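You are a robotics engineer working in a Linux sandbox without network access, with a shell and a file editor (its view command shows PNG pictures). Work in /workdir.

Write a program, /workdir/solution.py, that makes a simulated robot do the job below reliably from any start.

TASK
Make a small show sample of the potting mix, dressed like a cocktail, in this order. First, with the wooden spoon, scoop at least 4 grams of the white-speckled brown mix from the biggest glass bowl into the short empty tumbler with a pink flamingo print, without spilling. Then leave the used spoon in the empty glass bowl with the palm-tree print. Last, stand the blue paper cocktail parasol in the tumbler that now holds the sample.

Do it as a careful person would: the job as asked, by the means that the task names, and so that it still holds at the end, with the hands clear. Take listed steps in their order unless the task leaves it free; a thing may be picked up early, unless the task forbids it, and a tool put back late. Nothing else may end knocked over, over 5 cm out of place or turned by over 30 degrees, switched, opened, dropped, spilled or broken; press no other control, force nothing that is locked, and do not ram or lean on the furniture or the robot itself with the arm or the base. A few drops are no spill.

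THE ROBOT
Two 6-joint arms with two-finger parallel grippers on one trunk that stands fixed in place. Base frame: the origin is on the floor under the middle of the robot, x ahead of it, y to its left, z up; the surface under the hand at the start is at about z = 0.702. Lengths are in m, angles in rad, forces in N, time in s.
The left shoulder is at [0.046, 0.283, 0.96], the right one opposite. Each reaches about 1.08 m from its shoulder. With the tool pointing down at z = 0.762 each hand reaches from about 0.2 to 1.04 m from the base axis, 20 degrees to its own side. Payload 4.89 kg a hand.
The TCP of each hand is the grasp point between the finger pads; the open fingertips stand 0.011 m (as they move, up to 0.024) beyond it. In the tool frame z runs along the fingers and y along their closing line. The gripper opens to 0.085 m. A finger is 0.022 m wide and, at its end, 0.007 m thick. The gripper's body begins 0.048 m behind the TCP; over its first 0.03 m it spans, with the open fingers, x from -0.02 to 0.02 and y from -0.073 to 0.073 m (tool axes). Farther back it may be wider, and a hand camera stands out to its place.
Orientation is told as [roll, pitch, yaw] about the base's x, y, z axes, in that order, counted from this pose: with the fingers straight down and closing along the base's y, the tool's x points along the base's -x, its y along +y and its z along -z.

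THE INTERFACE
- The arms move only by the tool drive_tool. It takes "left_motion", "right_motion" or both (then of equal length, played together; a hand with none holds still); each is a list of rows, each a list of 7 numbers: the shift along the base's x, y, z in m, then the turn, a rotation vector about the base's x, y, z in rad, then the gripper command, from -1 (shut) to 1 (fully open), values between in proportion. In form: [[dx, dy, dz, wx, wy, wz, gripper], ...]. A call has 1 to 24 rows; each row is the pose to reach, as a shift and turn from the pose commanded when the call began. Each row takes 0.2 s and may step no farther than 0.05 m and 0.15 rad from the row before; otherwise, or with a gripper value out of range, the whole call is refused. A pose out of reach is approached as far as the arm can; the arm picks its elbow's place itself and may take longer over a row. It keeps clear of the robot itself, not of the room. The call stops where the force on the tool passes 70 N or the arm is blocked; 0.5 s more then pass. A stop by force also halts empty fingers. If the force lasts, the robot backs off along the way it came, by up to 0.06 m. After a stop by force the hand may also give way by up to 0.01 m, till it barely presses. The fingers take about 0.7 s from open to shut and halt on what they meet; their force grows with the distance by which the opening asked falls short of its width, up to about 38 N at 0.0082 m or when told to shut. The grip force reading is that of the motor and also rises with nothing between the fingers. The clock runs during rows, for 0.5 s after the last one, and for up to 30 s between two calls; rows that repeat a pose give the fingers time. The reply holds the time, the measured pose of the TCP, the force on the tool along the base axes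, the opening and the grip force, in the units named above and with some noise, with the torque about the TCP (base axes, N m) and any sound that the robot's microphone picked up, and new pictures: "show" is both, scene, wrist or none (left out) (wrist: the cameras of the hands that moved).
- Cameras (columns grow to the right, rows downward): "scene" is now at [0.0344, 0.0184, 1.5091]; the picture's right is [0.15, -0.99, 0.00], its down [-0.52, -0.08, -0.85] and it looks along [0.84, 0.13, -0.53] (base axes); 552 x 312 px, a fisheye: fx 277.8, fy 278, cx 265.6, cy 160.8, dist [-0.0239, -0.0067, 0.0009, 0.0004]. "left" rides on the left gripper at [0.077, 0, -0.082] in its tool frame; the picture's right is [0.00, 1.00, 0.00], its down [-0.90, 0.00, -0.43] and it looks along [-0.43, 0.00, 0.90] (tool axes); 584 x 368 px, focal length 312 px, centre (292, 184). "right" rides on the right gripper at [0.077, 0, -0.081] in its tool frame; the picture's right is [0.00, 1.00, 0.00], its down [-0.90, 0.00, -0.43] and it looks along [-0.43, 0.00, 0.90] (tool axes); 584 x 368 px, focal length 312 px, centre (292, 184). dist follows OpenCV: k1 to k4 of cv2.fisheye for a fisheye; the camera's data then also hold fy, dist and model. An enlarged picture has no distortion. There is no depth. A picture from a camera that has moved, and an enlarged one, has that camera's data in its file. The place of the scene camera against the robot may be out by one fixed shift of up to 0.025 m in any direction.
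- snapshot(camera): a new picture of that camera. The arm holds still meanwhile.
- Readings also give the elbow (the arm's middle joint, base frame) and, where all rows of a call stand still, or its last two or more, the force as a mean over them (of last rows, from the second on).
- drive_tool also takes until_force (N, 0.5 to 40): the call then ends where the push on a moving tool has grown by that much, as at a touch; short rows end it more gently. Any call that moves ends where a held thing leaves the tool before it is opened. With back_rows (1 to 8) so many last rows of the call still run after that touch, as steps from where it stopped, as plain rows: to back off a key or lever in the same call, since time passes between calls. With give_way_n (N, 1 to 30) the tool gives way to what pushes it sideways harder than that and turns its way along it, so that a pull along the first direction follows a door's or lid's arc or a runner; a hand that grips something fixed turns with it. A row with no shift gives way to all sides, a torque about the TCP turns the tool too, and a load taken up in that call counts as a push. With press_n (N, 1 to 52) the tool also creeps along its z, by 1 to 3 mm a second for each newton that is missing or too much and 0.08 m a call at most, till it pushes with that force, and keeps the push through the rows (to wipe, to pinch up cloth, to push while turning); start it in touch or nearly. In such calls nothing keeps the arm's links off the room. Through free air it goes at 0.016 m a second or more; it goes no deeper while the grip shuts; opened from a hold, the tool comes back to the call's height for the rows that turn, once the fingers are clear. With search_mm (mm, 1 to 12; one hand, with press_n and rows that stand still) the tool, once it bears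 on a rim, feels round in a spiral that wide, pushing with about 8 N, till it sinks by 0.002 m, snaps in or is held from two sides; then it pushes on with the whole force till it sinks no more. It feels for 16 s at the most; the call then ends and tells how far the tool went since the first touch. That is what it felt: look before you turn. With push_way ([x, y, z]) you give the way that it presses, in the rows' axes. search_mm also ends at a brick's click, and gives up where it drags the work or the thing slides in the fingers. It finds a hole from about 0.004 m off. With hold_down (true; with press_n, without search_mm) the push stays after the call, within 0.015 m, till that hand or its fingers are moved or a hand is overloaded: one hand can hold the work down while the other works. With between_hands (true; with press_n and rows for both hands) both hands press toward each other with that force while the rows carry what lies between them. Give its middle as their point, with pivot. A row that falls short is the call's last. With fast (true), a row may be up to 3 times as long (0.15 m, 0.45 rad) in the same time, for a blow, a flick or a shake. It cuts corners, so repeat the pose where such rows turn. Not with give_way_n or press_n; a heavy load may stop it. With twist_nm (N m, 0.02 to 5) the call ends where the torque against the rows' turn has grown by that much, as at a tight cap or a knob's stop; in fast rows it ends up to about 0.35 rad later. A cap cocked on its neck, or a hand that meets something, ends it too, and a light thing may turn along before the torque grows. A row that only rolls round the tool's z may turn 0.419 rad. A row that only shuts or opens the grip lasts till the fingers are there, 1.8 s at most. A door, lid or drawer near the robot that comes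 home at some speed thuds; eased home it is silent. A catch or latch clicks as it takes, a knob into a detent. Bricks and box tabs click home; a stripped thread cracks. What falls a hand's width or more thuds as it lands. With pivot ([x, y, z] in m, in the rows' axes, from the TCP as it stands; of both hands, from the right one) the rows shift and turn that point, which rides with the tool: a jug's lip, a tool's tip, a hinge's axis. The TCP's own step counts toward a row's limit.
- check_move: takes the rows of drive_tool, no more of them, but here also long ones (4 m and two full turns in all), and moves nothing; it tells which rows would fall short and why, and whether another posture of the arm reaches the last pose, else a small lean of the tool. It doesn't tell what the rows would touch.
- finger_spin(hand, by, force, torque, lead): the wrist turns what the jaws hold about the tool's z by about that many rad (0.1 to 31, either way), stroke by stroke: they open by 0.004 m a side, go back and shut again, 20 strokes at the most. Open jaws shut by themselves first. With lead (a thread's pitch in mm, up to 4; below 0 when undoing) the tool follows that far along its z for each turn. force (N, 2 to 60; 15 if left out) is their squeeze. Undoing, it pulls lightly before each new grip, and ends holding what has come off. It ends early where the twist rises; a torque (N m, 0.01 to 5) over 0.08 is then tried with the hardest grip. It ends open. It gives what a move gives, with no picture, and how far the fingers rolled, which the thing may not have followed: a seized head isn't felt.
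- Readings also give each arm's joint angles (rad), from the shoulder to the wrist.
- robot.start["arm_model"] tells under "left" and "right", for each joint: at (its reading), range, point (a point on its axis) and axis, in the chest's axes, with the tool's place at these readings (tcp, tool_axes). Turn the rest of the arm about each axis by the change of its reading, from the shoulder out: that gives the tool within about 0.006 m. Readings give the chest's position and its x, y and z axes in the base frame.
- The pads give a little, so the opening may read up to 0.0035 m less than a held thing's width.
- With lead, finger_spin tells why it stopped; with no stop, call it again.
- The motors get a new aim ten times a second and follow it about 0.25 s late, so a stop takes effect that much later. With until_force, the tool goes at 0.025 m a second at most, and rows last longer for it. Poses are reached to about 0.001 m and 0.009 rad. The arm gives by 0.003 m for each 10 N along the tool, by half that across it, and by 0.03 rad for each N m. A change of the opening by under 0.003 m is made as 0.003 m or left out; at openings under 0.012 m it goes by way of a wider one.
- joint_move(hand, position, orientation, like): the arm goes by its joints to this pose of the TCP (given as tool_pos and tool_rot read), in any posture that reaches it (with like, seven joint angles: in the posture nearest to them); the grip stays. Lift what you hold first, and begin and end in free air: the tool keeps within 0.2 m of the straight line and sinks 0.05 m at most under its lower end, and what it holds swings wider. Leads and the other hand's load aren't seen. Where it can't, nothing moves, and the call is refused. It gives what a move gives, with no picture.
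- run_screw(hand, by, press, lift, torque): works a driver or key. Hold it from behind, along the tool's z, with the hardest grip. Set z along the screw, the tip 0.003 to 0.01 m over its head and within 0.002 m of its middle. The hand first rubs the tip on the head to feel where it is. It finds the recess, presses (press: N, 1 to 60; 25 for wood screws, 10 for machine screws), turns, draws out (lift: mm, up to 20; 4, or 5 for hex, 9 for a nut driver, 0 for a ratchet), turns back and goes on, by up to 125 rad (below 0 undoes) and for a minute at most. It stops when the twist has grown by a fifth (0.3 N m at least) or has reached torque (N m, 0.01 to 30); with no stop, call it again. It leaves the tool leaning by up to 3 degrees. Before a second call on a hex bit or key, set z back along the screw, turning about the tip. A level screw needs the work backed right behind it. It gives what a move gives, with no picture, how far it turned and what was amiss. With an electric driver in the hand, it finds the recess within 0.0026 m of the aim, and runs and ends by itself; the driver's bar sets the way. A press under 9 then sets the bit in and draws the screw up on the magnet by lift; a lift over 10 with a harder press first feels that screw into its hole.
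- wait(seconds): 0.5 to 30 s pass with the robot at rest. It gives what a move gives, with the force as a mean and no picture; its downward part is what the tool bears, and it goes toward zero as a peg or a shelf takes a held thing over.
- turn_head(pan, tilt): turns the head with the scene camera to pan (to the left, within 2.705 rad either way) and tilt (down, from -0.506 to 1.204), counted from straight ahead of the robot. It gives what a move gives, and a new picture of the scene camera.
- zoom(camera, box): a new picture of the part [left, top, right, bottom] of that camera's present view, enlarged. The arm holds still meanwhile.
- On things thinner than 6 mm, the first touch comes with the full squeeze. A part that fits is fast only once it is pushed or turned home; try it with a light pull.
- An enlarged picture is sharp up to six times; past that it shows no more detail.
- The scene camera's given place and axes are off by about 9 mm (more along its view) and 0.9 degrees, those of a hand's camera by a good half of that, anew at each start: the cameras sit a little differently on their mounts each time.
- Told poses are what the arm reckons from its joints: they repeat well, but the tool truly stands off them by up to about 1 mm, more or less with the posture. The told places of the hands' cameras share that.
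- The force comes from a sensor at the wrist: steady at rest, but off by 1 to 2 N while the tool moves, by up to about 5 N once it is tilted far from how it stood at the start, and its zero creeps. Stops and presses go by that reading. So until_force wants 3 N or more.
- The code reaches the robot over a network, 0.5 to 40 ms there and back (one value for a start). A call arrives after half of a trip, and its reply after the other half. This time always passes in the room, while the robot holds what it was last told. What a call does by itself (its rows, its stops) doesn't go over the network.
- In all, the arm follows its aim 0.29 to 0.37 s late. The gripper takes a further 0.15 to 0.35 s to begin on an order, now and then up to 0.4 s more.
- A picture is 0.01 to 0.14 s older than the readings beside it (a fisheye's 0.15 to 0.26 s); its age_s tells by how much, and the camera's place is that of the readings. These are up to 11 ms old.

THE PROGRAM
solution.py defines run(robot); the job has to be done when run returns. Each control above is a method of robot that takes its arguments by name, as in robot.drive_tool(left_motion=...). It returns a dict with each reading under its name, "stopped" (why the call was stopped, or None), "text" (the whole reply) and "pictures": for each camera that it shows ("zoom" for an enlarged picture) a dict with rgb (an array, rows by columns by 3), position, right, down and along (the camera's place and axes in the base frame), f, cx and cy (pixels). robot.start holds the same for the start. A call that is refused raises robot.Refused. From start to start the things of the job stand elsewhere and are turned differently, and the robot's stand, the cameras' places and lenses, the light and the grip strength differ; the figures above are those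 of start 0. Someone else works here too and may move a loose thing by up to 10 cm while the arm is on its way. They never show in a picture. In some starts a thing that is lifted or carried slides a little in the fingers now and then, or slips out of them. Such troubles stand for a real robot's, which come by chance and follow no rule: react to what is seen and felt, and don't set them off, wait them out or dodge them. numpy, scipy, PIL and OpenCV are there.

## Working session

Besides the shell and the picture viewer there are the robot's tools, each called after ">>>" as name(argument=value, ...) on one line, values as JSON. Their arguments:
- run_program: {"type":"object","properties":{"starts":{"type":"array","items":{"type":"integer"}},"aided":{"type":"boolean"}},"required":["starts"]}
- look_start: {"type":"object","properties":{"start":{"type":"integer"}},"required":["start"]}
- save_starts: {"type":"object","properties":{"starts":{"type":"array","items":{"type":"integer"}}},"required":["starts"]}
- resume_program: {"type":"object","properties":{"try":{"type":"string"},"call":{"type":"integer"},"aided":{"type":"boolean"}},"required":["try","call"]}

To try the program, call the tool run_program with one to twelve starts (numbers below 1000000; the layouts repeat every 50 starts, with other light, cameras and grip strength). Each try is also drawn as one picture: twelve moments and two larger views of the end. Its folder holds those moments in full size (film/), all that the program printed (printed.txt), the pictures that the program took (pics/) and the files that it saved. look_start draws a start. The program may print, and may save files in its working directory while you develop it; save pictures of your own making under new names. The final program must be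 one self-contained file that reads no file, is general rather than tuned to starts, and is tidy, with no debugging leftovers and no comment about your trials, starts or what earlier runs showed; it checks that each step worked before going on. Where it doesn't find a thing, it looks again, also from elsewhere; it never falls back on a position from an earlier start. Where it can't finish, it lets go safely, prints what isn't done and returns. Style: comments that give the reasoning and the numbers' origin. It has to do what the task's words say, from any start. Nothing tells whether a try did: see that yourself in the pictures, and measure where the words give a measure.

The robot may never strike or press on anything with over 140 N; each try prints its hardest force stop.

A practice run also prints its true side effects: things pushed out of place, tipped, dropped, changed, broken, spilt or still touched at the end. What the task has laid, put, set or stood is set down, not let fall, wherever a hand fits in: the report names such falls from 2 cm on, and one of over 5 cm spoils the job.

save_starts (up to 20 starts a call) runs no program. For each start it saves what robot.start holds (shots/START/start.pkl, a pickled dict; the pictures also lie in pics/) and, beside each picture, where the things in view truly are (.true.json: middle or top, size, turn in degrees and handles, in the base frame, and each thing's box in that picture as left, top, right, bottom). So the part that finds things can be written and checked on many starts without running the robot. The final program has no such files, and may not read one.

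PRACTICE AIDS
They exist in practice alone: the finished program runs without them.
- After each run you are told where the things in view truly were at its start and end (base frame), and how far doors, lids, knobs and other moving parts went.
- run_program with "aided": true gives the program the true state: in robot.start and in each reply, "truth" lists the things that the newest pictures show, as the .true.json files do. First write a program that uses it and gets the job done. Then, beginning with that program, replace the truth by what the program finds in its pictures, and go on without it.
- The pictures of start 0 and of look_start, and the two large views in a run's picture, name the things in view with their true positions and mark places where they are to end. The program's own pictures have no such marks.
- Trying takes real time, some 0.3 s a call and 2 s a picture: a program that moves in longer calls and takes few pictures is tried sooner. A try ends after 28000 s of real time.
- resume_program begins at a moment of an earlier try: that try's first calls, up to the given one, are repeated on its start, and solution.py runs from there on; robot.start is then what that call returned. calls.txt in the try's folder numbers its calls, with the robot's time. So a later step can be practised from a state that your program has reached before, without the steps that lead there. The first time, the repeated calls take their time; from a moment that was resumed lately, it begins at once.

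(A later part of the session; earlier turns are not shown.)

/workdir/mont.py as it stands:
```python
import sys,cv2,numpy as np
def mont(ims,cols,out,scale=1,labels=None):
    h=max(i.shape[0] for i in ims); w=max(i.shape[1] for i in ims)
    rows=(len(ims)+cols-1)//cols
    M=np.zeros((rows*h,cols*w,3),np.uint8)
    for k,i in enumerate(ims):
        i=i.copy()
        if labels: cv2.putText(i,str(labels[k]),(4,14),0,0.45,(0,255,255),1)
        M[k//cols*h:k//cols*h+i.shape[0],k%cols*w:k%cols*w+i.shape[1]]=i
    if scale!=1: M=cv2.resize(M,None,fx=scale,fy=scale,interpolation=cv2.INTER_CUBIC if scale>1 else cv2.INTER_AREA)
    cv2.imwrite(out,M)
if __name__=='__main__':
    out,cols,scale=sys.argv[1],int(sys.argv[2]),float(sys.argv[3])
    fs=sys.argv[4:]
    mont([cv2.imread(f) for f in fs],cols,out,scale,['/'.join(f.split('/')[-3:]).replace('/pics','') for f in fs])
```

View /workdir/view/a.png

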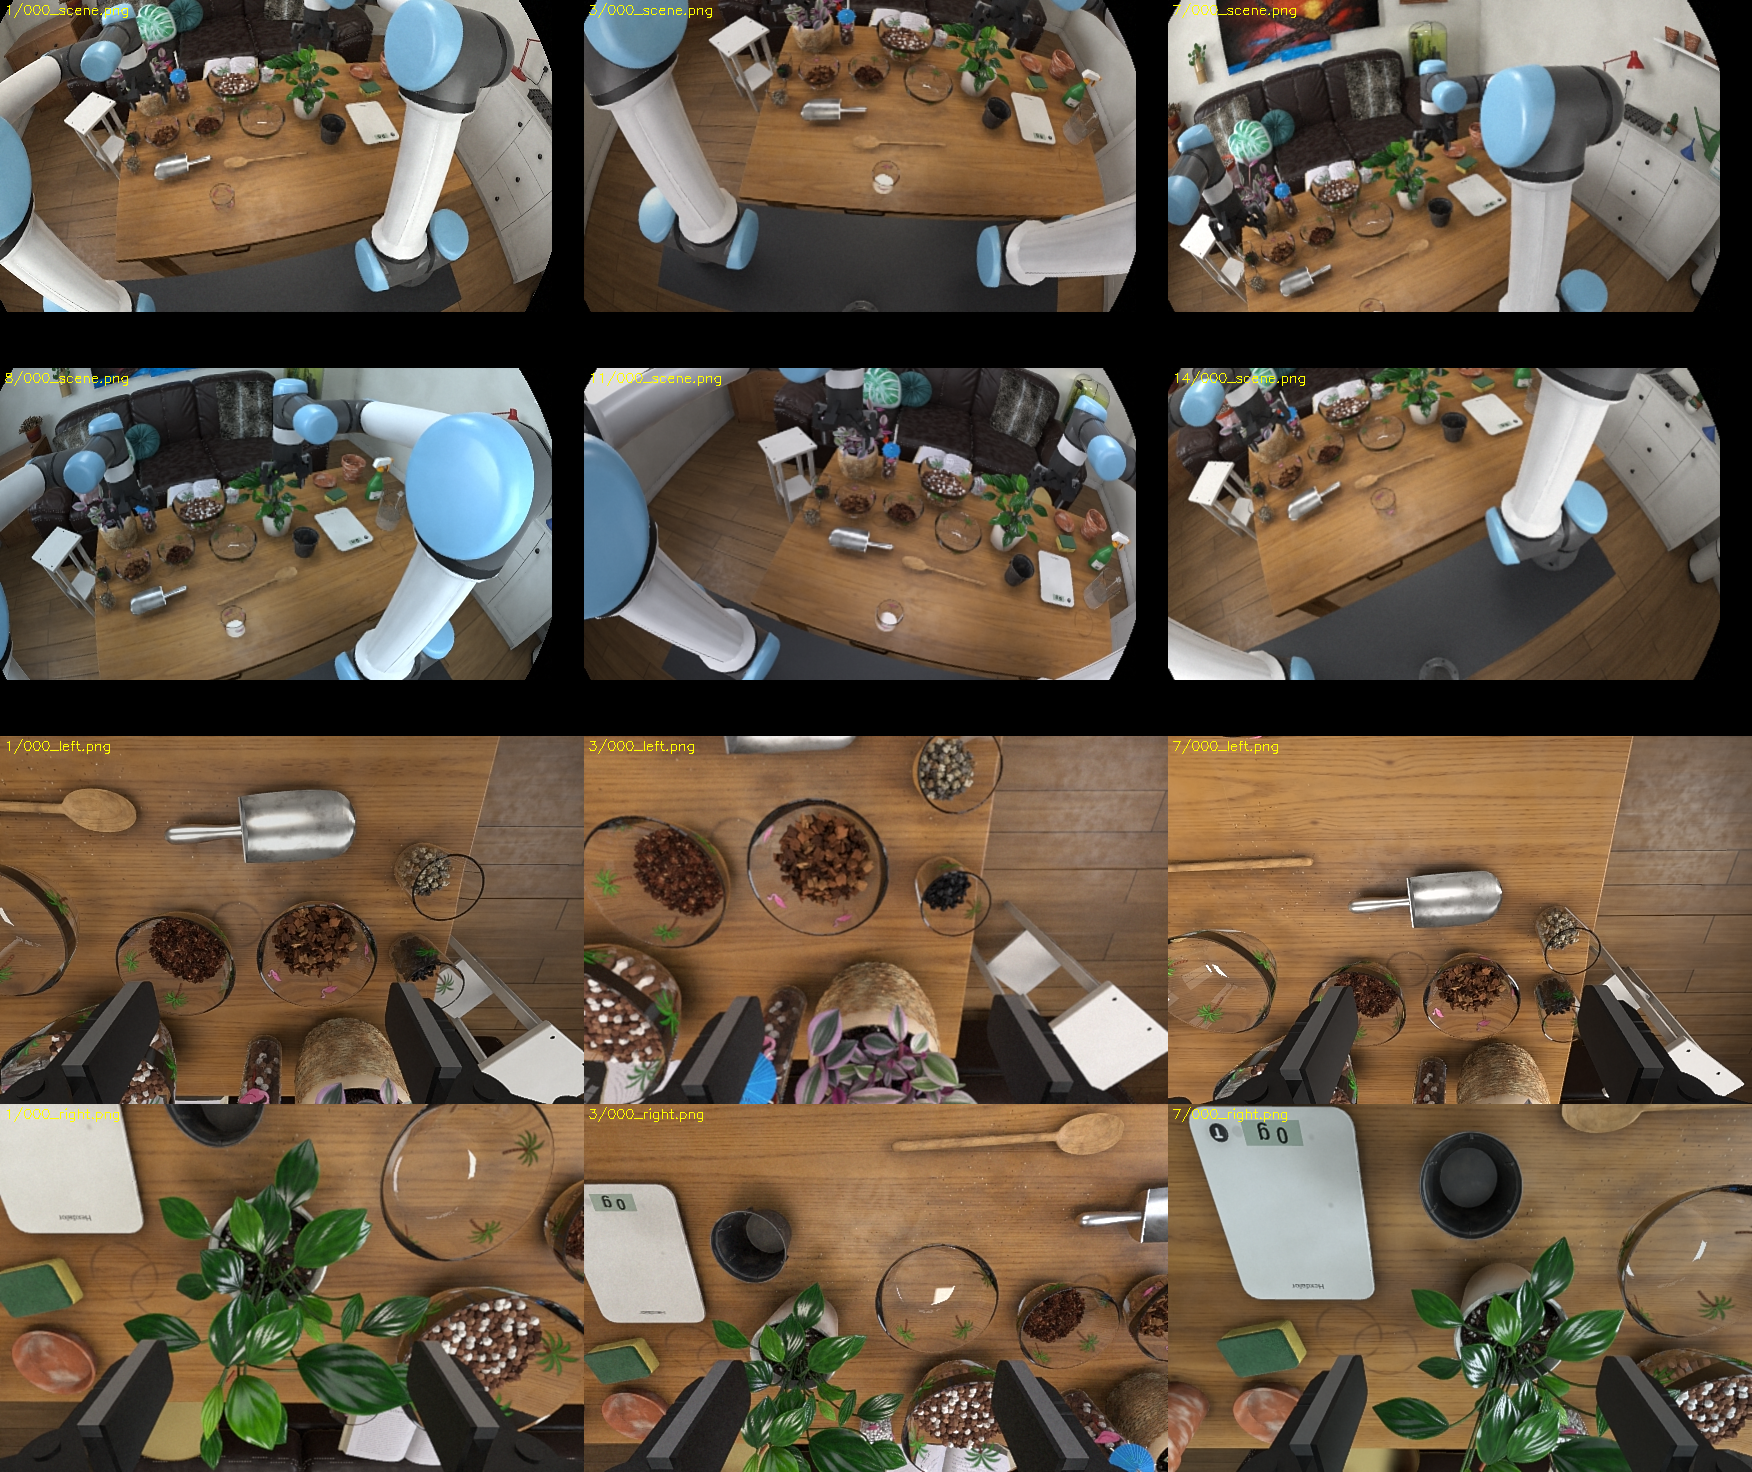

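```bash
cd /workdir; cat > base.py <<'E'
import numpy as np, cv2, pickle
from scipy.spatial.transform import Rotation as Rot
R0=np.diag([-1.,1.,-1.])
def rpy2R(r): return Rot.from_euler('xyz',r).as_matrix()@R0
def R2rpy(R): return Rot.from_matrix(R@R0.T).as_euler('xyz')
def unit(v): v=np.array(v,float); return v/np.linalg.norm(v)
CAM_P=np.array([0.077,0,-0.082]); CAM_A=np.array([-0.432,0,0.902])
class Bot:
    def __init__(s,robot):
        s.r=robot; s.last=robot.start; s.g={'left':1.,'right':1.}; s.n=0; s.log=[]
    def pose(s,h): return np.array(s.last[h+'_tool_pos']),rpy2R(s.last[h+'_tool_rot'])
    def go(s,h,p,R=None,g=None,step=0.045,rstep=0.14,**kw):
        if g is not None: s.g[h]=g
        p=np.array(p,float)
        while True:
            p0,Ra=s.pose(h)
            if R is None: R=Ra
            d=p-p0; w=Rot.from_matrix(R@Ra.T).as_rotvec()
            n=max(1,int(np.ceil(max(np.linalg.norm(d)/step,np.linalg.norm(w)/rstep))))
            rows=[[*(d*k/n),*(w*k/n),s.g[h]] for k in range(1,min(n,24)+1)]
            s.last=s.r.drive_tool(**{h+'_motion':[[float(x) for x in r] for r in rows]},**kw)
            if s.last['stopped']: print('STOP',s.last['stopped']); break
            if n<=24: break
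        p1,R1=s.pose(h)
        e=np.linalg.norm(p1-p)
        if e>0.003: print('short',h,p,p1,s.last['text'][:300])
        return s.last
    def keep(s,name,pic):
        pickle.dump(pic,open(name+'.pkl','wb')); cv2.imwrite(name+'.png',pic['rgb'][:,:,::-1])
    def snap(s,cam,name):
        r=s.r.snapshot(camera=cam); pic=r['pictures'][cam]; s.keep(name,pic); return pic
    def zoom(s,cam,box,name):
        r=s.r.zoom(camera=cam,box=[int(b) for b in box]); pic=r['pictures']['zoom']; s.keep(name,pic); return pic
    def look(s,h,target,dist,rpy):
        R=rpy2R(rpy); p=np.array(target)-R@(CAM_P+CAM_A*dist)
        return s.go(h,p,R)
def proj(pic,P):
    d=np.array(P)-pic['position']; z=d@pic['along']
    return np.stack([pic['cx']+pic['f']*(d@pic['right'])/z,pic['cy']+pic['f']*(d@pic['down'])/z],-1)
def truth(rep,name):
    return [t for t in rep['truth'] if t['name']==name]
E
cat > ex1.py <<'E'
def run(robot):
    b=Bot(robot)
    print(robot.start['truth'] if isinstance(robot.start['truth'],list) else type(robot.start['truth']))
    r=robot.turn_head(pan=0,tilt=0.85); b.keep('head',r['pictures']['scene'])
    print(r['text'])
    b.zoom('scene',[190,50,350,140],'headzoom')
    P=[0.921,0.12,0.86]
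    b.look('left',P,0.25,[0,0,0]); print(b.last['text'])
    b.snap('left','par_a'); p=b.zoom('left',[232,144,352,224],'par_az'); print({k:v for k,v in p.items() if k!='rgb'},p['rgb'].shape)
    b.look('left',P,0.25,[0,-0.6,0]); b.snap('left','par_b'); b.zoom('left',[212,124,372,254],'par_bz')
    b.look('left',P,0.27,[0,-1.05,0]); b.snap('left','par_c'); b.zoom('left',[212,124,372,284],'par_cz')
    b.go('left',[0.55,0.3,1.05],R0)
    b.look('right',P,0.27,[0,-0.7,1.1]); b.snap('right','par_d'); b.zoom('right',[212,124,372,284],'par_dz')
    b.look('right',[0.9,-0.105,0.75],0.33,[0,0,0]); b.snap('right','bowl_a'); b.zoom('right',[192,104,392,264],'bowl_az')
    b.look('right',[0.9,-0.105,0.75],0.36,[0,-0.7,0]); b.snap('right','bowl_b')
    b.look('right',[0.545,-0.165,0.71],0.3,[0,0.2,0]); b.snap('right','spoon_a'); b.zoom('right',[352,134,482,234],'spoon_az')
    b.look('right',[0.387,-0.022,0.74],0.25,[0,0.2,0]); b.snap('right','tumb_a')
    b.look('right',[0.545,-0.165,0.71],0.3,[0,-0.8,0]); b.snap('right','spoon_b'); b.zoom('right',[352,144,482,224],'spoon_bz')
    print(b.last['text'])
E
cat base.py ex1.py > solution.py
```

```text
(no output)
```

>>> run_program(starts=[0], aided=true)

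```text
start 0: the program ran to its end; ended at 22 s after 28 calls; force stops 0; side effects: none; picture: runs/003_start0/film.png
truly, at the start (base frame, m): wooden spoon middle [0.545, -0.165, 0.71], turned 88.0 degrees; big palm-print bowl middle [0.9, -0.105, 0.758], turned -90.0 degrees; flamingo tumbler middle [0.387, -0.022, 0.745], turned 75.0 degrees; medium palm-print bowl middle [0.675, -0.175, 0.742], turned -85.0 degrees; paper cocktail parasol middle [0.921, 0.12, 0.83], turned -85.0 degrees; small nursery pot middle [0.595, -0.42, 0.744], turned -90.0 degrees; potted climbing plant middle [0.79, -0.37, 0.815], turned -90.0 degrees; small flamingo bowl middle [0.71, 0.195, 0.738], turned -35.0 degrees; plain glass tumbler middle [0.615, 0.325, 0.745], turned -20.0 degrees; palm-print tumbler middle [0.74, 0.335, 0.745], turned 0.0 degrees; flour scoop middle [0.565, 0.13, 0.723], turned -86.0 degrees; flamingo stirrer middle [0.938, 0.129, 0.808], turned -89.0 degrees; spotted paper straw middle [0.942, 0.115, 0.825], turned -88.0 degrees; small palm-print bowl middle [0.725, 0.025, 0.738], turned -70.0 degrees; potted tradescantia middle [0.909, 0.259, 0.863], turned -90.0 degrees; kitchen scale middle [0.635, -0.625, 0.711], turned -90.0 degrees
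truly, at the end (base frame, m): wooden spoon middle [0.545, -0.165, 0.71], turned 88.0 degrees; big palm-print bowl middle [0.9, -0.105, 0.758], turned -90.0 degrees; flamingo tumbler middle [0.387, -0.022, 0.745], turned 75.0 degrees; medium palm-print bowl middle [0.675, -0.175, 0.742], turned -85.0 degrees; paper cocktail parasol middle [0.921, 0.12, 0.83], turned -85.0 degrees; left table drawer middle [0.455, 0.007, 0.597], slid to 0.0 (shut 0.0, open 0.3); plain glass tumbler middle [0.615, 0.325, 0.745], turned -20.0 degrees; small nursery pot middle [0.595, -0.42, 0.744], turned -90.0 degrees; flour scoop middle [0.565, 0.13, 0.723], turned -86.0 degrees; small flamingo bowl middle [0.71, 0.195, 0.738], turned -35.0 degrees; palm-print tumbler middle [0.74, 0.335, 0.745], turned 0.0 degrees; small palm-print bowl middle [0.725, 0.025, 0.738], turned -70.0 degrees; potted climbing plant middle [0.79, -0.37, 0.815], turned -90.0 degrees
truly, parts that move: left table drawer slides from 0 (shut) to 300 (open) mm: 0 at the start, 0 to 0 on the way, 0 at the end
xes: [[1.0, 0.0, 0.0], [0.0, 1.0, 0.0], [0.0, 0.0, 1.0]]
head pan, tilt: [0.002, 0.85]
short left [0.89   0.12   1.0035] [0.8837 0.123  1.0044] time_s: 3.6
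left_tool_pos: [0.8837, 0.123, 1.0044]
left_tool_rot: [0.0, -0.002, 0.0]
left_contact_force: [1.1, -0.8, 0.2]
left_ft_torque: [0.12, 0.17, 0.0]
left_opening: 0.0851
left_finger_force: 0.1
left_joint angles: [0.192, 1.197, 0.0, 0.033, 1.23, 1.571, 0.192]
left_elbow: [0.4468, 0.337, 1.1149
time_s: 3.6
left_tool_pos: [0.8837, 0.123, 1.0044]
left_tool_rot: [0.0, -0.002, 0.0]
left_contact_force: [1.1, -0.8, 0.2]
left_ft_torque: [0.12, 0.17, 0.0]
left_opening: 0.0851
left_finger_force: 0.1
left_joint angles: [0.192, 1.197, 0.0, 0.033, 1.23, 1.571, 0.192]
left_elbow: [0.4468, 0.337, 1.1149]
left hand out of reach, approached as far as the arm can: row 7 (row 7: joint 3 at its end (1 is at the shoulder); short by 0.007 m and 0.0 rad)
right_tool_pos: [0.6055, -0.4011, 1.0699]
right_tool_rot: [0.0, 0.0, 0.0]
right_contact_force: [-0.4, 0.3, 0.5]
right_ft_torque: [-0.04, -0.04, -0.02]
right_opening: 0.0851
right_finger_force: 0.2
right_joint angles: [-0.213, 0.103, 0.0, 1.649, 1.752, 1.571, -0.213]
right_elbow: [0.104, -0.422, 1.383]
left joints allow a turn about the tool's z of: [3.142, -2.793]
chest position: [-0.0, 0.0001, 0.9599]
chest axes: [[1.0, -0.0001, 0.0001], [0.0001, 1.0, 0.0], [-0.0001, 0.0, 1.0]]
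head pan, tilt: [0.002, 0.85]
{'position': array([0.8063, 0.1237, 1.0854]), 'right': array([-0.e+00,  1.e+00,  3.e-04]), 'down': array([ 9.015e-01, -1.000e-04,  4.328e-01]), 'along': array([ 4.328e-01,  2.000e-04, -9.015e-01]), 'f': 1433.6, 'cx': 292.0, 'cy': 184.0, 'age_s': 0.124} (368, 584, 3)
time_s: 22.4
left_tool_pos: [0.5503, 0.2996, 1.0496]
left_tool_rot: [0.003, -0.003, -0.002]
left_contact_force: [0.7, -0.1, 1.0]
left_ft_torque: [0.02, 0.09, 0.01]
left_opening: 0.0851
left_finger_force: 0.0
left_joint angles: [-0.026, 0.012, 0.0, 1.799, 1.815, 1.574, -0.028]
left_elbow: [0.066, 0.413, 1.385]
right_tool_pos: [0.3733, -0.1651, 0.8047]
right_tool_rot: [0.01, -0.793, -0.007]
right_contact_force: [-0.9, -1.6, -0.9]
right_ft_torque: [0.17, -0.21, 0.16]
right_opening: 0.0851
right_finger_force: 0.2
right_joint angles: [0.583, 0.67, 0.0, 2.684, 4.058, 1.969, 0.438]
right_elbow: [0.277, -0.2688, 1.293]
right joints allow a turn about the tool's z of: [2.618, -3.491]
chest position: [-0.0001, 0.0002, 0.9599]
chest axes: [[1.0, 0.0, 0.0], [0.0, 1.0, -0.0001], [0.0, 0.0001, 1.0]]
head pan, tilt: [0.002, 0.85]
```

```bash
cd /workdir; ls runs/003_start0 runs/003_start0/*/; cd runs/003_start0; head -c 1500 printed.txt; python3 ../../mont.py ../../view/a.png 3 1 par_a.png par_az.png par_b.png par_bz.png par_c.png par_cz.png par_d.png par_dz.png headzoom.png
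```

```text
runs/003_start0:
bowl_a.pkl
bowl_a.png
bowl_az.pkl
bowl_az.png
bowl_b.pkl
bowl_b.png
calls.txt
film
film.png
head.pkl
head.png
headzoom.pkl
headzoom.png
par_a.pkl
par_a.png
par_az.pkl
par_az.png
par_b.pkl
par_b.png
par_bz.pkl
par_bz.png
par_c.pkl
par_c.png
par_cz.pkl
par_cz.png
par_d.pkl
par_d.png
par_dz.pkl
par_dz.png
pics
printed.txt
solution.py
spoon_a.pkl
spoon_a.png
spoon_az.pkl
spoon_az.png
spoon_b.pkl
spoon_b.png
spoon_bz.pkl
spoon_bz.png
tumb_a.pkl
tumb_a.png

runs/003_start0/film/:
00_0s.png
01_0s.png
02_1s.png
03_1s.png
04_7s.png
05_7s.png
06_12s.png
07_12s.png
08_19s.png
09_19s.png
10_22s.png
11_22s.png

runs/003_start0/pics/:
000_left.json
000_left.png
000_right.json
000_right.png
000_scene.json
000_scene.png
001_scene.json
001_scene.png
002_zoom.json
002_zoom.png
004_left.json
004_left.png
005_zoom.json
005_zoom.png
007_left.json
007_left.png
008_zoom.json
008_zoom.png
011_left.json
011_left.png
012_zoom.json
012_zoom.png
016_right.json
016_right.png
017_zoom.json
017_zoom.png
019_right.json
019_right.png
020_zoom.json
020_zoom.png
022_right.json
022_right.png
025_right.json
025_right.png
026_zoom.json
026_zoom.png
028_right.json
028_right.png
030_right.json
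030_right.png
031_zoom.json
031_zoom.png
[{'name': 'wooden spoon', 'centre': [0.545, -0.165, 0.71], 'size': [0.299, 0.048, 0.016], 'yaw': 88.0, 'tilt': 0, 'foot_top_z': [0.702, 0.718], 'handles': [[0.542, -0.224, 0.708]]}, {'name': 'big palm-print bowl', 'centre': [0.9, -0.105, 0.758], 'size': [0.227, 0.227, 0.113], 'yaw': -90.0, 'tilt': 0, 'foot_top_z': [0.702, 0.815]}, {'name': 'flamingo tumbler', 'centre': [0.387, -0.022, 0.745], 'size': [0.073, 0.071, 0.085], 'yaw': 75.0, 'tilt': 0, 'foot_top_z': [0.702, 0.787]}, {'name': 'medium palm-print bowl', 'centre': [0.675, -0.175, 0.742], 'size': [0.17, 0.17, 0.081], 'yaw': -85.0, 'tilt': 0, 'foot_top_z': [0.702, 0.783]}, {'name': 'paper cocktail parasol', 'centre': [0.921, 0.12, 0.83], 'size': [0.067, 0.067, 0.1], 'yaw': -85.0, 'tilt': 28, 'foot_top_z': [0.77, 0.891]}, {'name': 'small nursery pot', 'centre': [0.595, -0.42, 0.744], 'size': [0.095, 0.095, 0.085], 'yaw': -90.0, 'tilt': 0, 'foot_top_z': [0.702, 0.787]}, {'name': 'potted climbing plant', 'centre': [0.79, -0.37, 0.815], 'size': [0.302, 0.312, 0.226], 'yaw': -90.0, 'tilt': 0, 'foot_top_z': [0.702, 0.928]}, {'name': 'small flamingo bowl', 'centre': [0.71, 0.195, 0.738], 'size': [0.144, 0.144, 0.073], 'yaw': -35.0, 'tilt': 0, 'foot_top_z': [0.702, 0.775]}, {'name': 'plain glass tumbler', 'centre': [0.615, 0.325, 0.745], 'size': [0.073, 0.071, 0.085], 'yaw': -20.0, 'tilt': 0, 'foot_top_z': [0.702, 0.787]}, {'name': 'palm-print tumbler', 'centre': [0.74, 0.335, 0.745], 'size': [0.073, 0.071, 0.085], 'yaw': 0.0, '
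```

View /workdir/view/a.png

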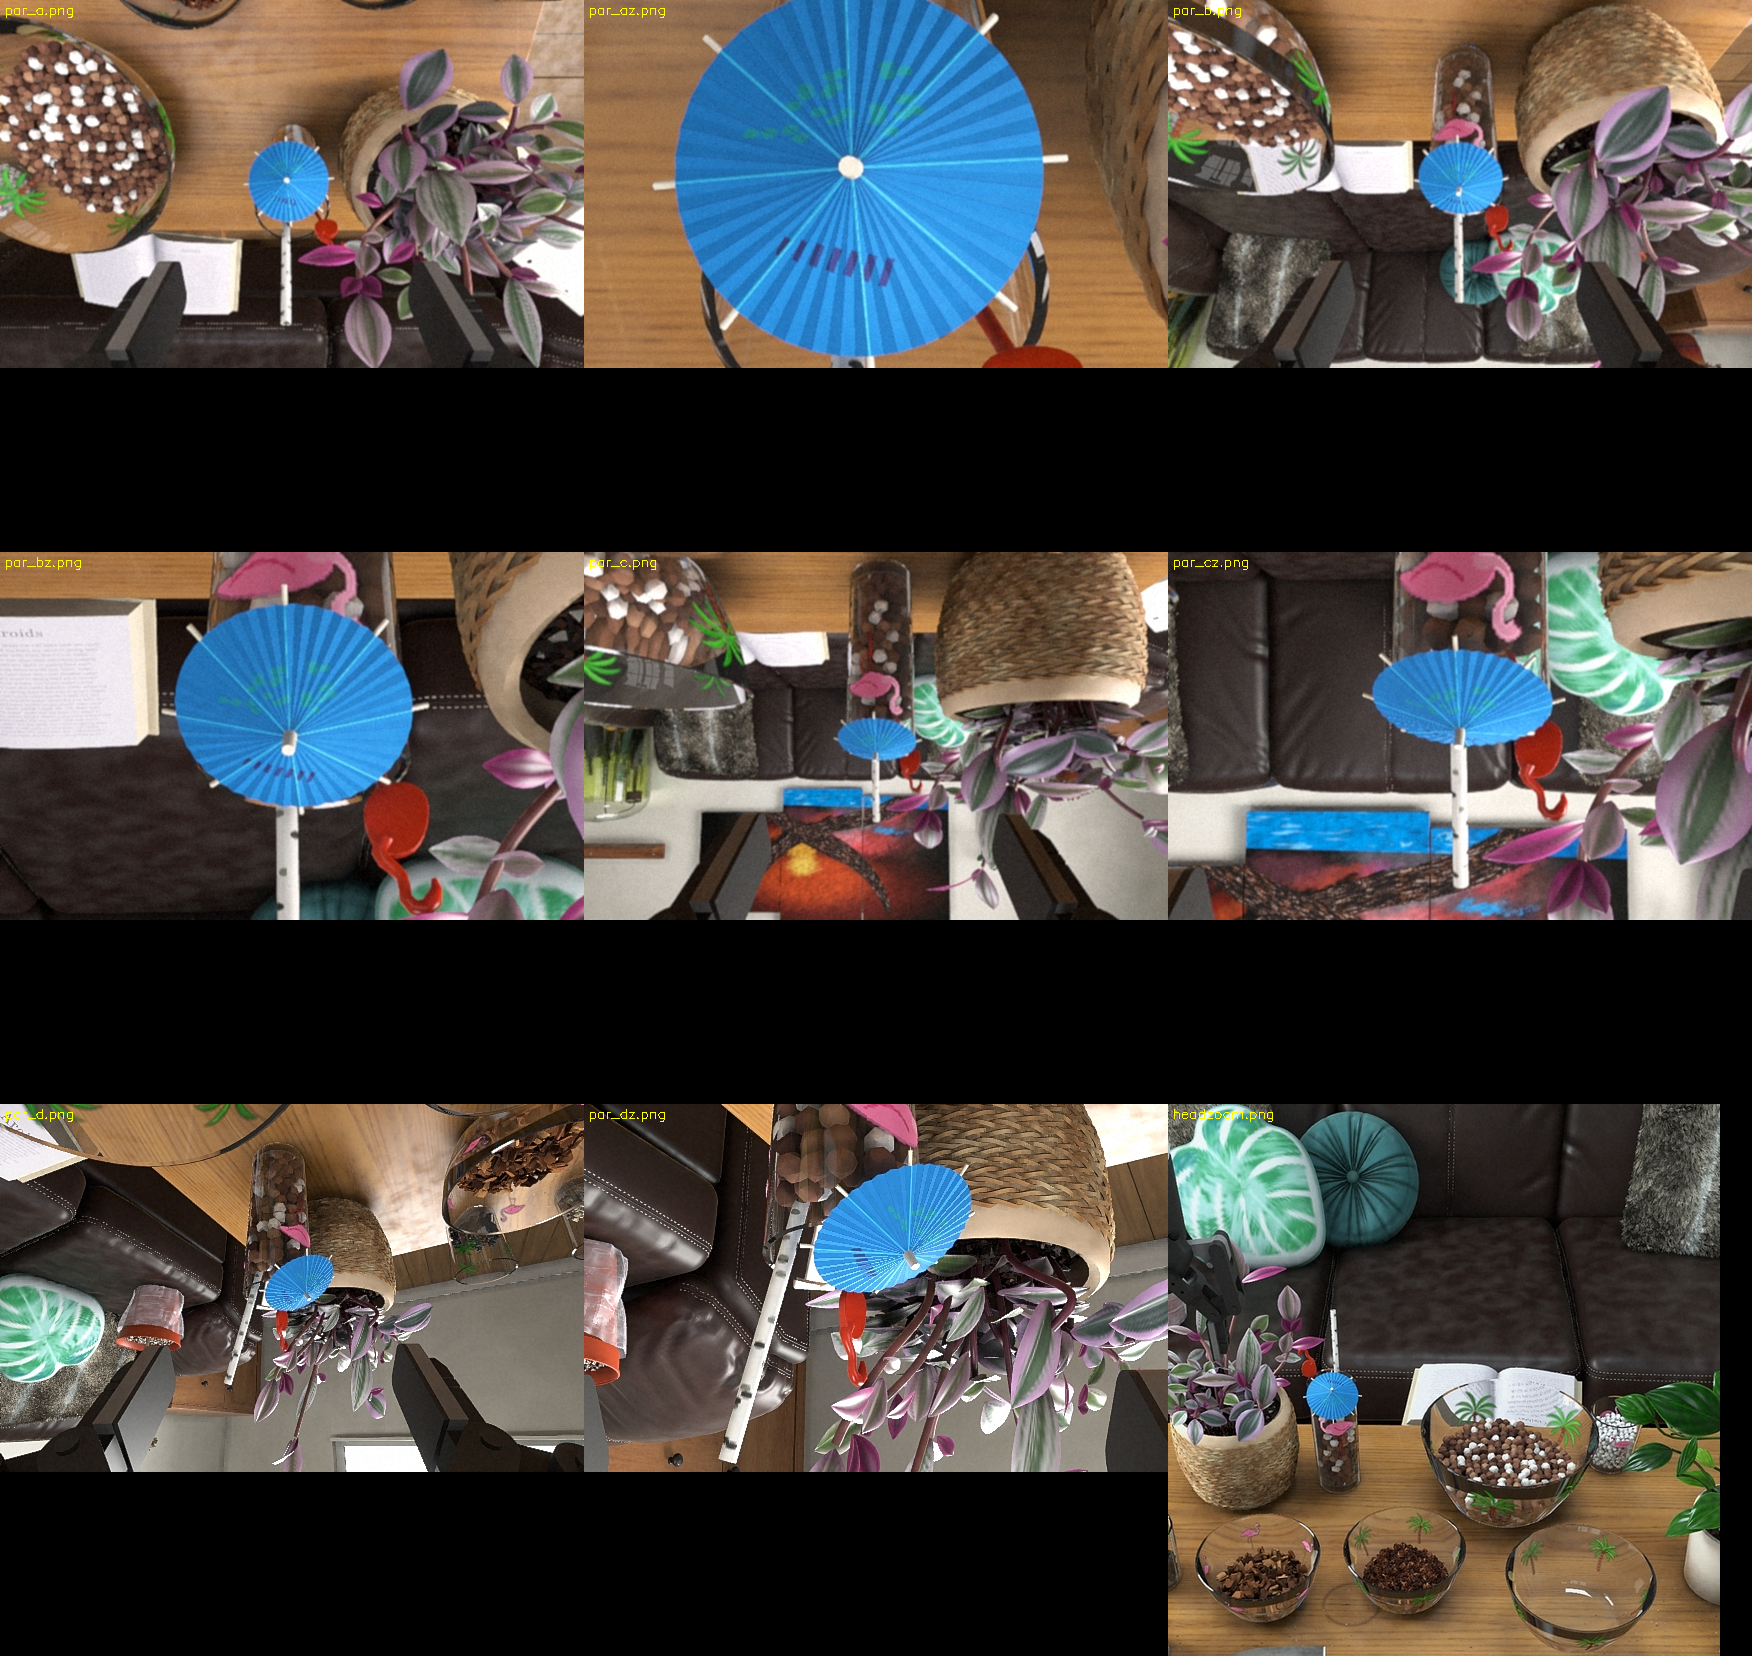

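```bash
cd /workdir/runs/003_start0; python3 ../../mont.py ../../view/a.png 3 1 bowl_a.png bowl_az.png bowl_b.png spoon_a.png spoon_az.png tumb_a.png spoon_b.png spoon_bz.png head.png; grep -n short printed.txt | cut -c1-200
```

```text
22:short left [0.89   0.12   1.0035] [0.8837 0.123  1.0044] time_s: 3.6
40:left hand out of reach, approached as far as the arm can: row 7 (row 7: joint 3 at its end (1 is at the shoulder); short by 0.007 m and 0.0 rad)
```

View /workdir/view/a.png

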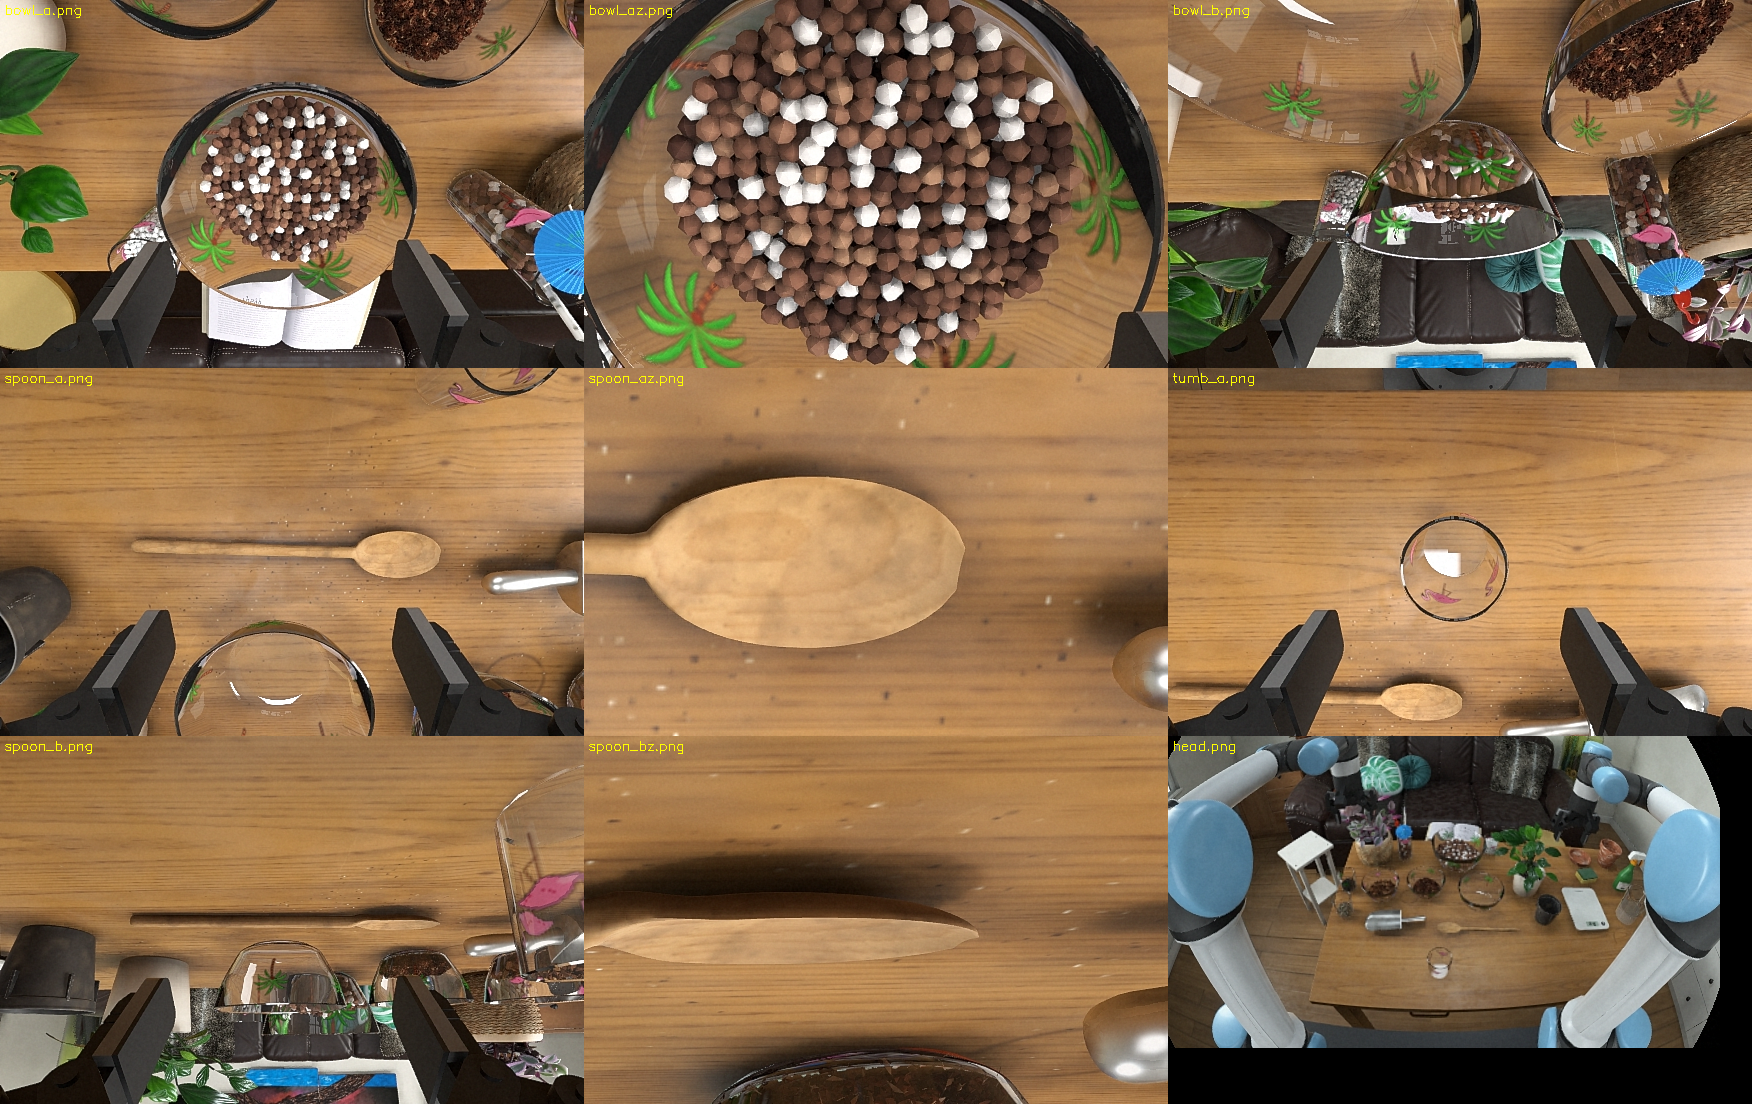

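View /workdir/runs/003_start0/film.png

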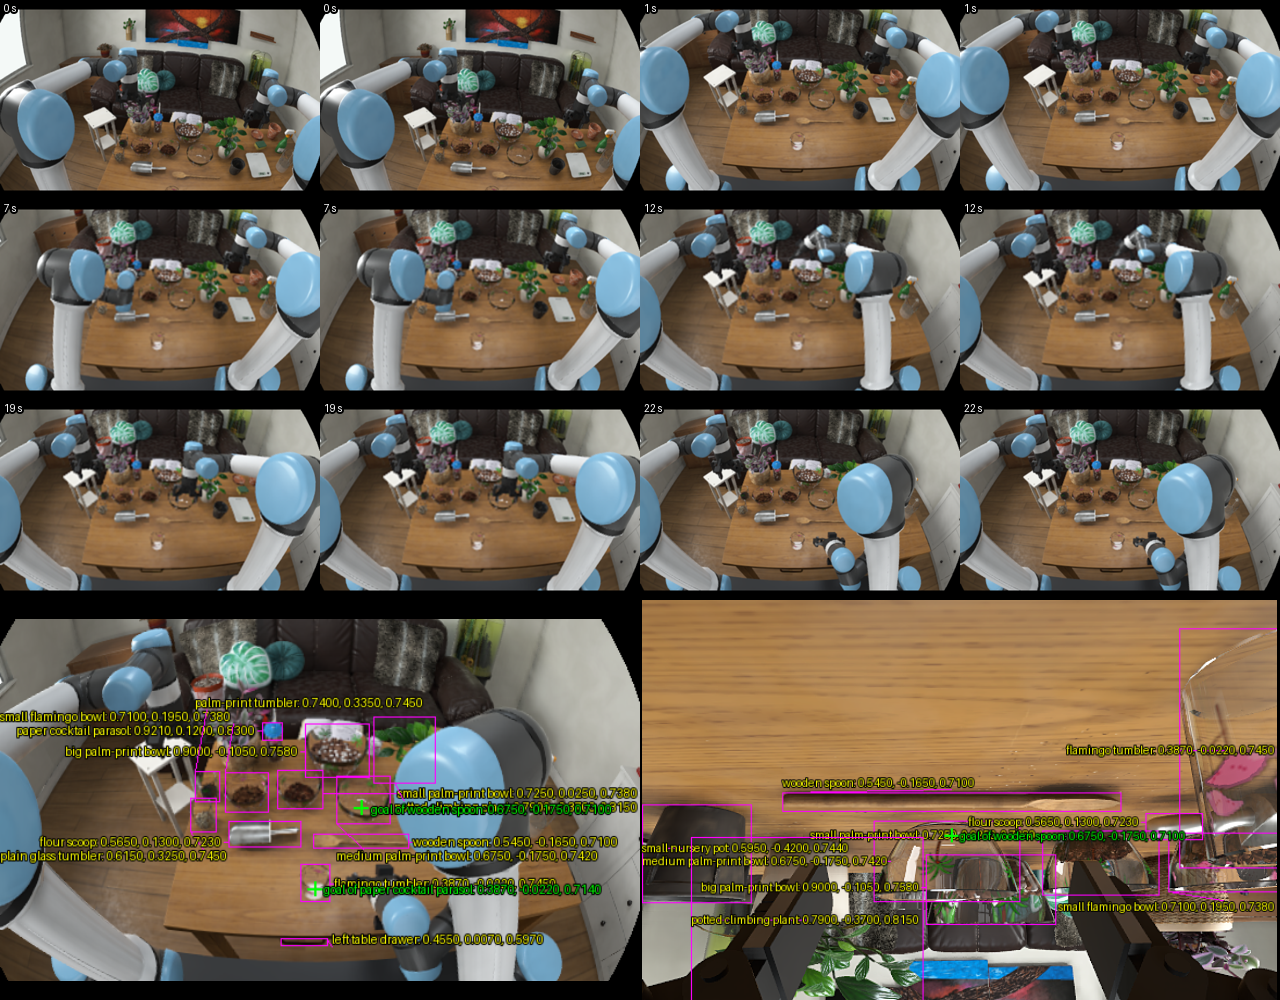

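```bash
cd /workdir; cat > kin.py <<'E'
import numpy as np,pickle
from scipy.spatial.transform import Rotation as Rot
from base import *
M=pickle.load(open('shots/0/start.pkl','rb'))['arm_model']
CH=np.array([0,0,0.96]); J=[0,1,3,4,5,6]
def fk(h,q):
    m=M[h]; R=np.eye(3); t=np.zeros(3); pts=[];ax=[]
    for k,j in enumerate(J):
        a=unit(m['axis'][j]); p=np.array(m['point'][j])
        pts.append(R@p+t+CH); ax.append(R@a)
        Rj=Rot.from_rotvec(a*(q[k]-m['at'][j])).as_matrix()
        t=t+R@(p-Rj@p); R=R@Rj
    return R@np.array(m['tcp'])+t+CH, R@np.array(m['tool_axes']).T, np.array(pts),np.array(ax)
def ik(h,p,R,q=None):
    m=M[h]; lo,hi=np.array(m['range'])[J].T
    q=np.array(m['at'])[J] if q is None else q.copy()
    for it in range(100):
        p0,Ra,pts,ax=fk(h,q)
        e=np.r_[p-p0,0.3*Rot.from_matrix(R@Ra.T).as_rotvec()]
        if np.linalg.norm(e)<1e-4: break
        Jm=np.vstack([np.cross(ax,p0-pts).T,0.3*ax.T])
        dq=Jm.T@np.linalg.solve(Jm@Jm.T+1e-4*np.eye(6),e)
        q=np.clip(q+dq*min(1,0.25/np.abs(dq).max()),lo,hi)
    return q,np.linalg.norm(e)
def Rz(a): return Rot.from_euler('z',a).as_matrix()
def Ry(a): return Rot.from_euler('y',a).as_matrix()
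def Rx(a): return Rot.from_euler('x',a).as_matrix()
def tool(tip,h,th,L,a):
    S=Rz(h)@Ry(th); R=S@Ry(-a)@R0
    return np.array(tip)-S[:,0]*L-R[:,2]*0.015,R
if __name__=='__main__':
    d=np.radians
    for B in [(0.95,-0.006),(0.95,-0.106),(0.85,-0.106)]:
      for L,a in [(0.16,30),(0.2,20),(0.2,30),(0.24,15),(0.24,20),(0.24,30)]:
        for h in [0,15,30]:
            u=np.array([np.cos(d(h)),np.sin(d(h)),0]); out=[]
            for r,z,th in [(-0.04,0.84,45),(-0.04,0.77,45),(-0.0,0.74,38),(0.05,0.74,27),(0.08,0.77,18),(0.08,0.84,0)]:
                p,R=tool(np.array([*B,z])+u*r,d(h),d(th),L,d(a)); q,e=ik('right',p,R)
                out.append('%.2f'%q[2] if e<1e-3 else 'X%.0f'%(e*1000))
            print(B,L,a,h,out)
E
python3 kin.py
```

```text
(0.95, -0.006) 0.16 30 0 ['X243', 'X51', '0.35', '0.58', '0.71', '1.08']
(0.95, -0.006) 0.16 30 15 ['X182', '0.17', '0.44', '0.65', '0.78', '1.17']
(0.95, -0.006) 0.16 30 30 ['X168', '0.21', '0.46', '0.66', '0.79', '1.19']
(0.95, -0.006) 0.2 20 0 ['X844', 'X837', 'X97', '0.44', '0.65', '1.10']
(0.95, -0.006) 0.2 20 15 ['X833', 'X826', 'X34', '0.53', '0.72', '1.19']
(0.95, -0.006) 0.2 20 30 ['X832', 'X827', 'X16', '0.54', '0.73', '1.20']
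(0.95, -0.006) 0.2 30 0 ['X105', '0.37', '0.59', '0.79', '0.91', '1.24']
(0.95, -0.006) 0.2 30 15 ['0.04', '0.47', '0.67', '0.86', '0.99', '1.34']
(0.95, -0.006) 0.2 30 30 ['0.14', '0.49', '0.68', '0.88', '1.00', '1.36']
(0.95, -0.006) 0.24 15 0 ['X820', 'X811', 'X90', '0.51', '0.72', '1.17']
(0.95, -0.006) 0.24 15 15 ['X807', 'X799', 'X15', '0.59', '0.80', '1.27']
(0.95, -0.006) 0.24 15 30 ['X807', 'X798', '0.09', '0.60', '0.81', '1.28']
(0.95, -0.006) 0.24 20 0 ['X845', 'X143', '0.37', '0.69', '0.85', '1.25']
(0.95, -0.006) 0.24 20 15 ['X833', 'X66', '0.47', '0.77', '0.94', '1.35']
(0.95, -0.006) 0.24 20 30 ['X833', 'X42', '0.49', '0.78', '0.95', '1.36']
(0.95, -0.006) 0.24 30 0 ['0.20', '0.54', '0.75', '0.95', '1.07', '1.38']
(0.95, -0.006) 0.24 30 15 ['0.39', '0.64', '0.83', '1.03', '1.16', '1.49']
(0.95, -0.006) 0.24 30 30 ['0.41', '0.65', '0.85', '1.05', '1.17', '1.51']
(0.95, -0.106) 0.16 30 0 ['0.40', '0.60', '0.73', '0.87', '0.97', '1.29']
(0.95, -0.106) 0.16 30 15 ['0.45', '0.64', '0.76', '0.91', '1.01', '1.35']
(0.95, -0.106) 0.16 30 30 ['0.45', '0.63', '0.75', '0.90', '1.00', '1.34']
(0.95, -0.106) 0.2 20 0 ['X149', '0.32', '0.56', '0.78', '0.92', '1.30']
(0.95, -0.106) 0.2 20 15 ['X109', '0.37', '0.60', '0.82', '0.96', '1.36']
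(0.95, -0.106) 0.2 20 30 ['X100', '0.38', '0.60', '0.81', '0.95', '1.34']
(0.95, -0.106) 0.2 30 0 ['0.55', '0.73', '0.88', '1.03', '1.13', '1.43']
(0.95, -0.106) 0.2 30 15 ['0.61', '0.78', '0.92', '1.07', '1.18', '1.50']
(0.95, -0.106) 0.2 30 30 ['0.60', '0.77', '0.91', '1.06', '1.17', '1.49']
(0.95, -0.106) 0.24 15 0 ['X809', '0.26', '0.57', '0.82', '0.98', '1.37']
(0.95, -0.106) 0.24 15 15 ['X802', '0.33', '0.61', '0.86', '1.02', '1.43']
(0.95, -0.106) 0.24 15 30 ['X190', '0.34', '0.61', '0.85', '1.01', '1.41']
(0.95, -0.106) 0.24 20 0 ['0.15', '0.52', '0.74', '0.95', '1.09', '1.44']
(0.95, -0.106) 0.24 20 15 ['0.27', '0.57', '0.78', '0.99', '1.13', '1.51']
(0.95, -0.106) 0.24 20 30 ['0.28', '0.57', '0.77', '0.98', '1.12', '1.49']
(0.95, -0.106) 0.24 30 0 ['0.66', '0.84', '1.00', '1.17', '1.27', '1.56']
(0.95, -0.106) 0.24 30 15 ['0.72', '0.89', '1.04', '1.22', '1.33', '1.64']
(0.95, -0.106) 0.24 30 30 ['0.71', '0.88', '1.03', '1.21', '1.32', '1.62']
(0.85, -0.106) 0.16 30 0 ['1.02', '1.13', '1.21', '1.31', '1.38', '1.63']
(0.85, -0.106) 0.16 30 15 ['1.05', '1.16', '1.24', '1.34', '1.41', '1.68']
(0.85, -0.106) 0.16 30 30 ['1.05', '1.16', '1.24', '1.34', '1.41', '1.68']
(0.85, -0.106) 0.2 20 0 ['0.87', '1.00', '1.11', '1.24', '1.34', '1.63']
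(0.85, -0.106) 0.2 20 15 ['0.89', '1.02', '1.13', '1.27', '1.37', '1.69']
(0.85, -0.106) 0.2 20 30 ['0.90', '1.03', '1.14', '1.27', '1.37', '1.69']
(0.85, -0.106) 0.2 30 0 ['1.08', '1.20', '1.30', '1.42', '1.50', '1.74']
(0.85, -0.106) 0.2 30 15 ['1.12', '1.23', '1.34', '1.46', '1.54', '1.81']
(0.85, -0.106) 0.2 30 30 ['1.12', '1.24', '1.34', '1.46', '1.54', '1.81']
(0.85, -0.106) 0.24 15 0 ['0.82', '0.98', '1.11', '1.27', '1.38', '1.69']
(0.85, -0.106) 0.24 15 15 ['0.85', '1.00', '1.14', '1.30', '1.41', '1.75']
(0.85, -0.106) 0.24 15 30 ['0.86', '1.01', '1.14', '1.30', '1.41', '1.75']
(0.85, -0.106) 0.24 20 0 ['0.93', '1.08', '1.21', '1.36', '1.46', '1.75']
(0.85, -0.106) 0.24 20 15 ['0.96', '1.11', '1.24', '1.39', '1.50', '1.82']
(0.85, -0.106) 0.24 20 30 ['0.97', '1.11', '1.24', '1.39', '1.50', '1.81']
(0.85, -0.106) 0.24 30 0 ['1.13', '1.26', '1.38', '1.52', '1.61', '1.85']
(0.85, -0.106) 0.24 30 15 ['1.17', '1.30', '1.43', '1.57', '1.66', '1.93']
(0.85, -0.106) 0.24 30 30 ['1.18', '1.30', '1.43', '1.57', '1.66', '1.93']
```

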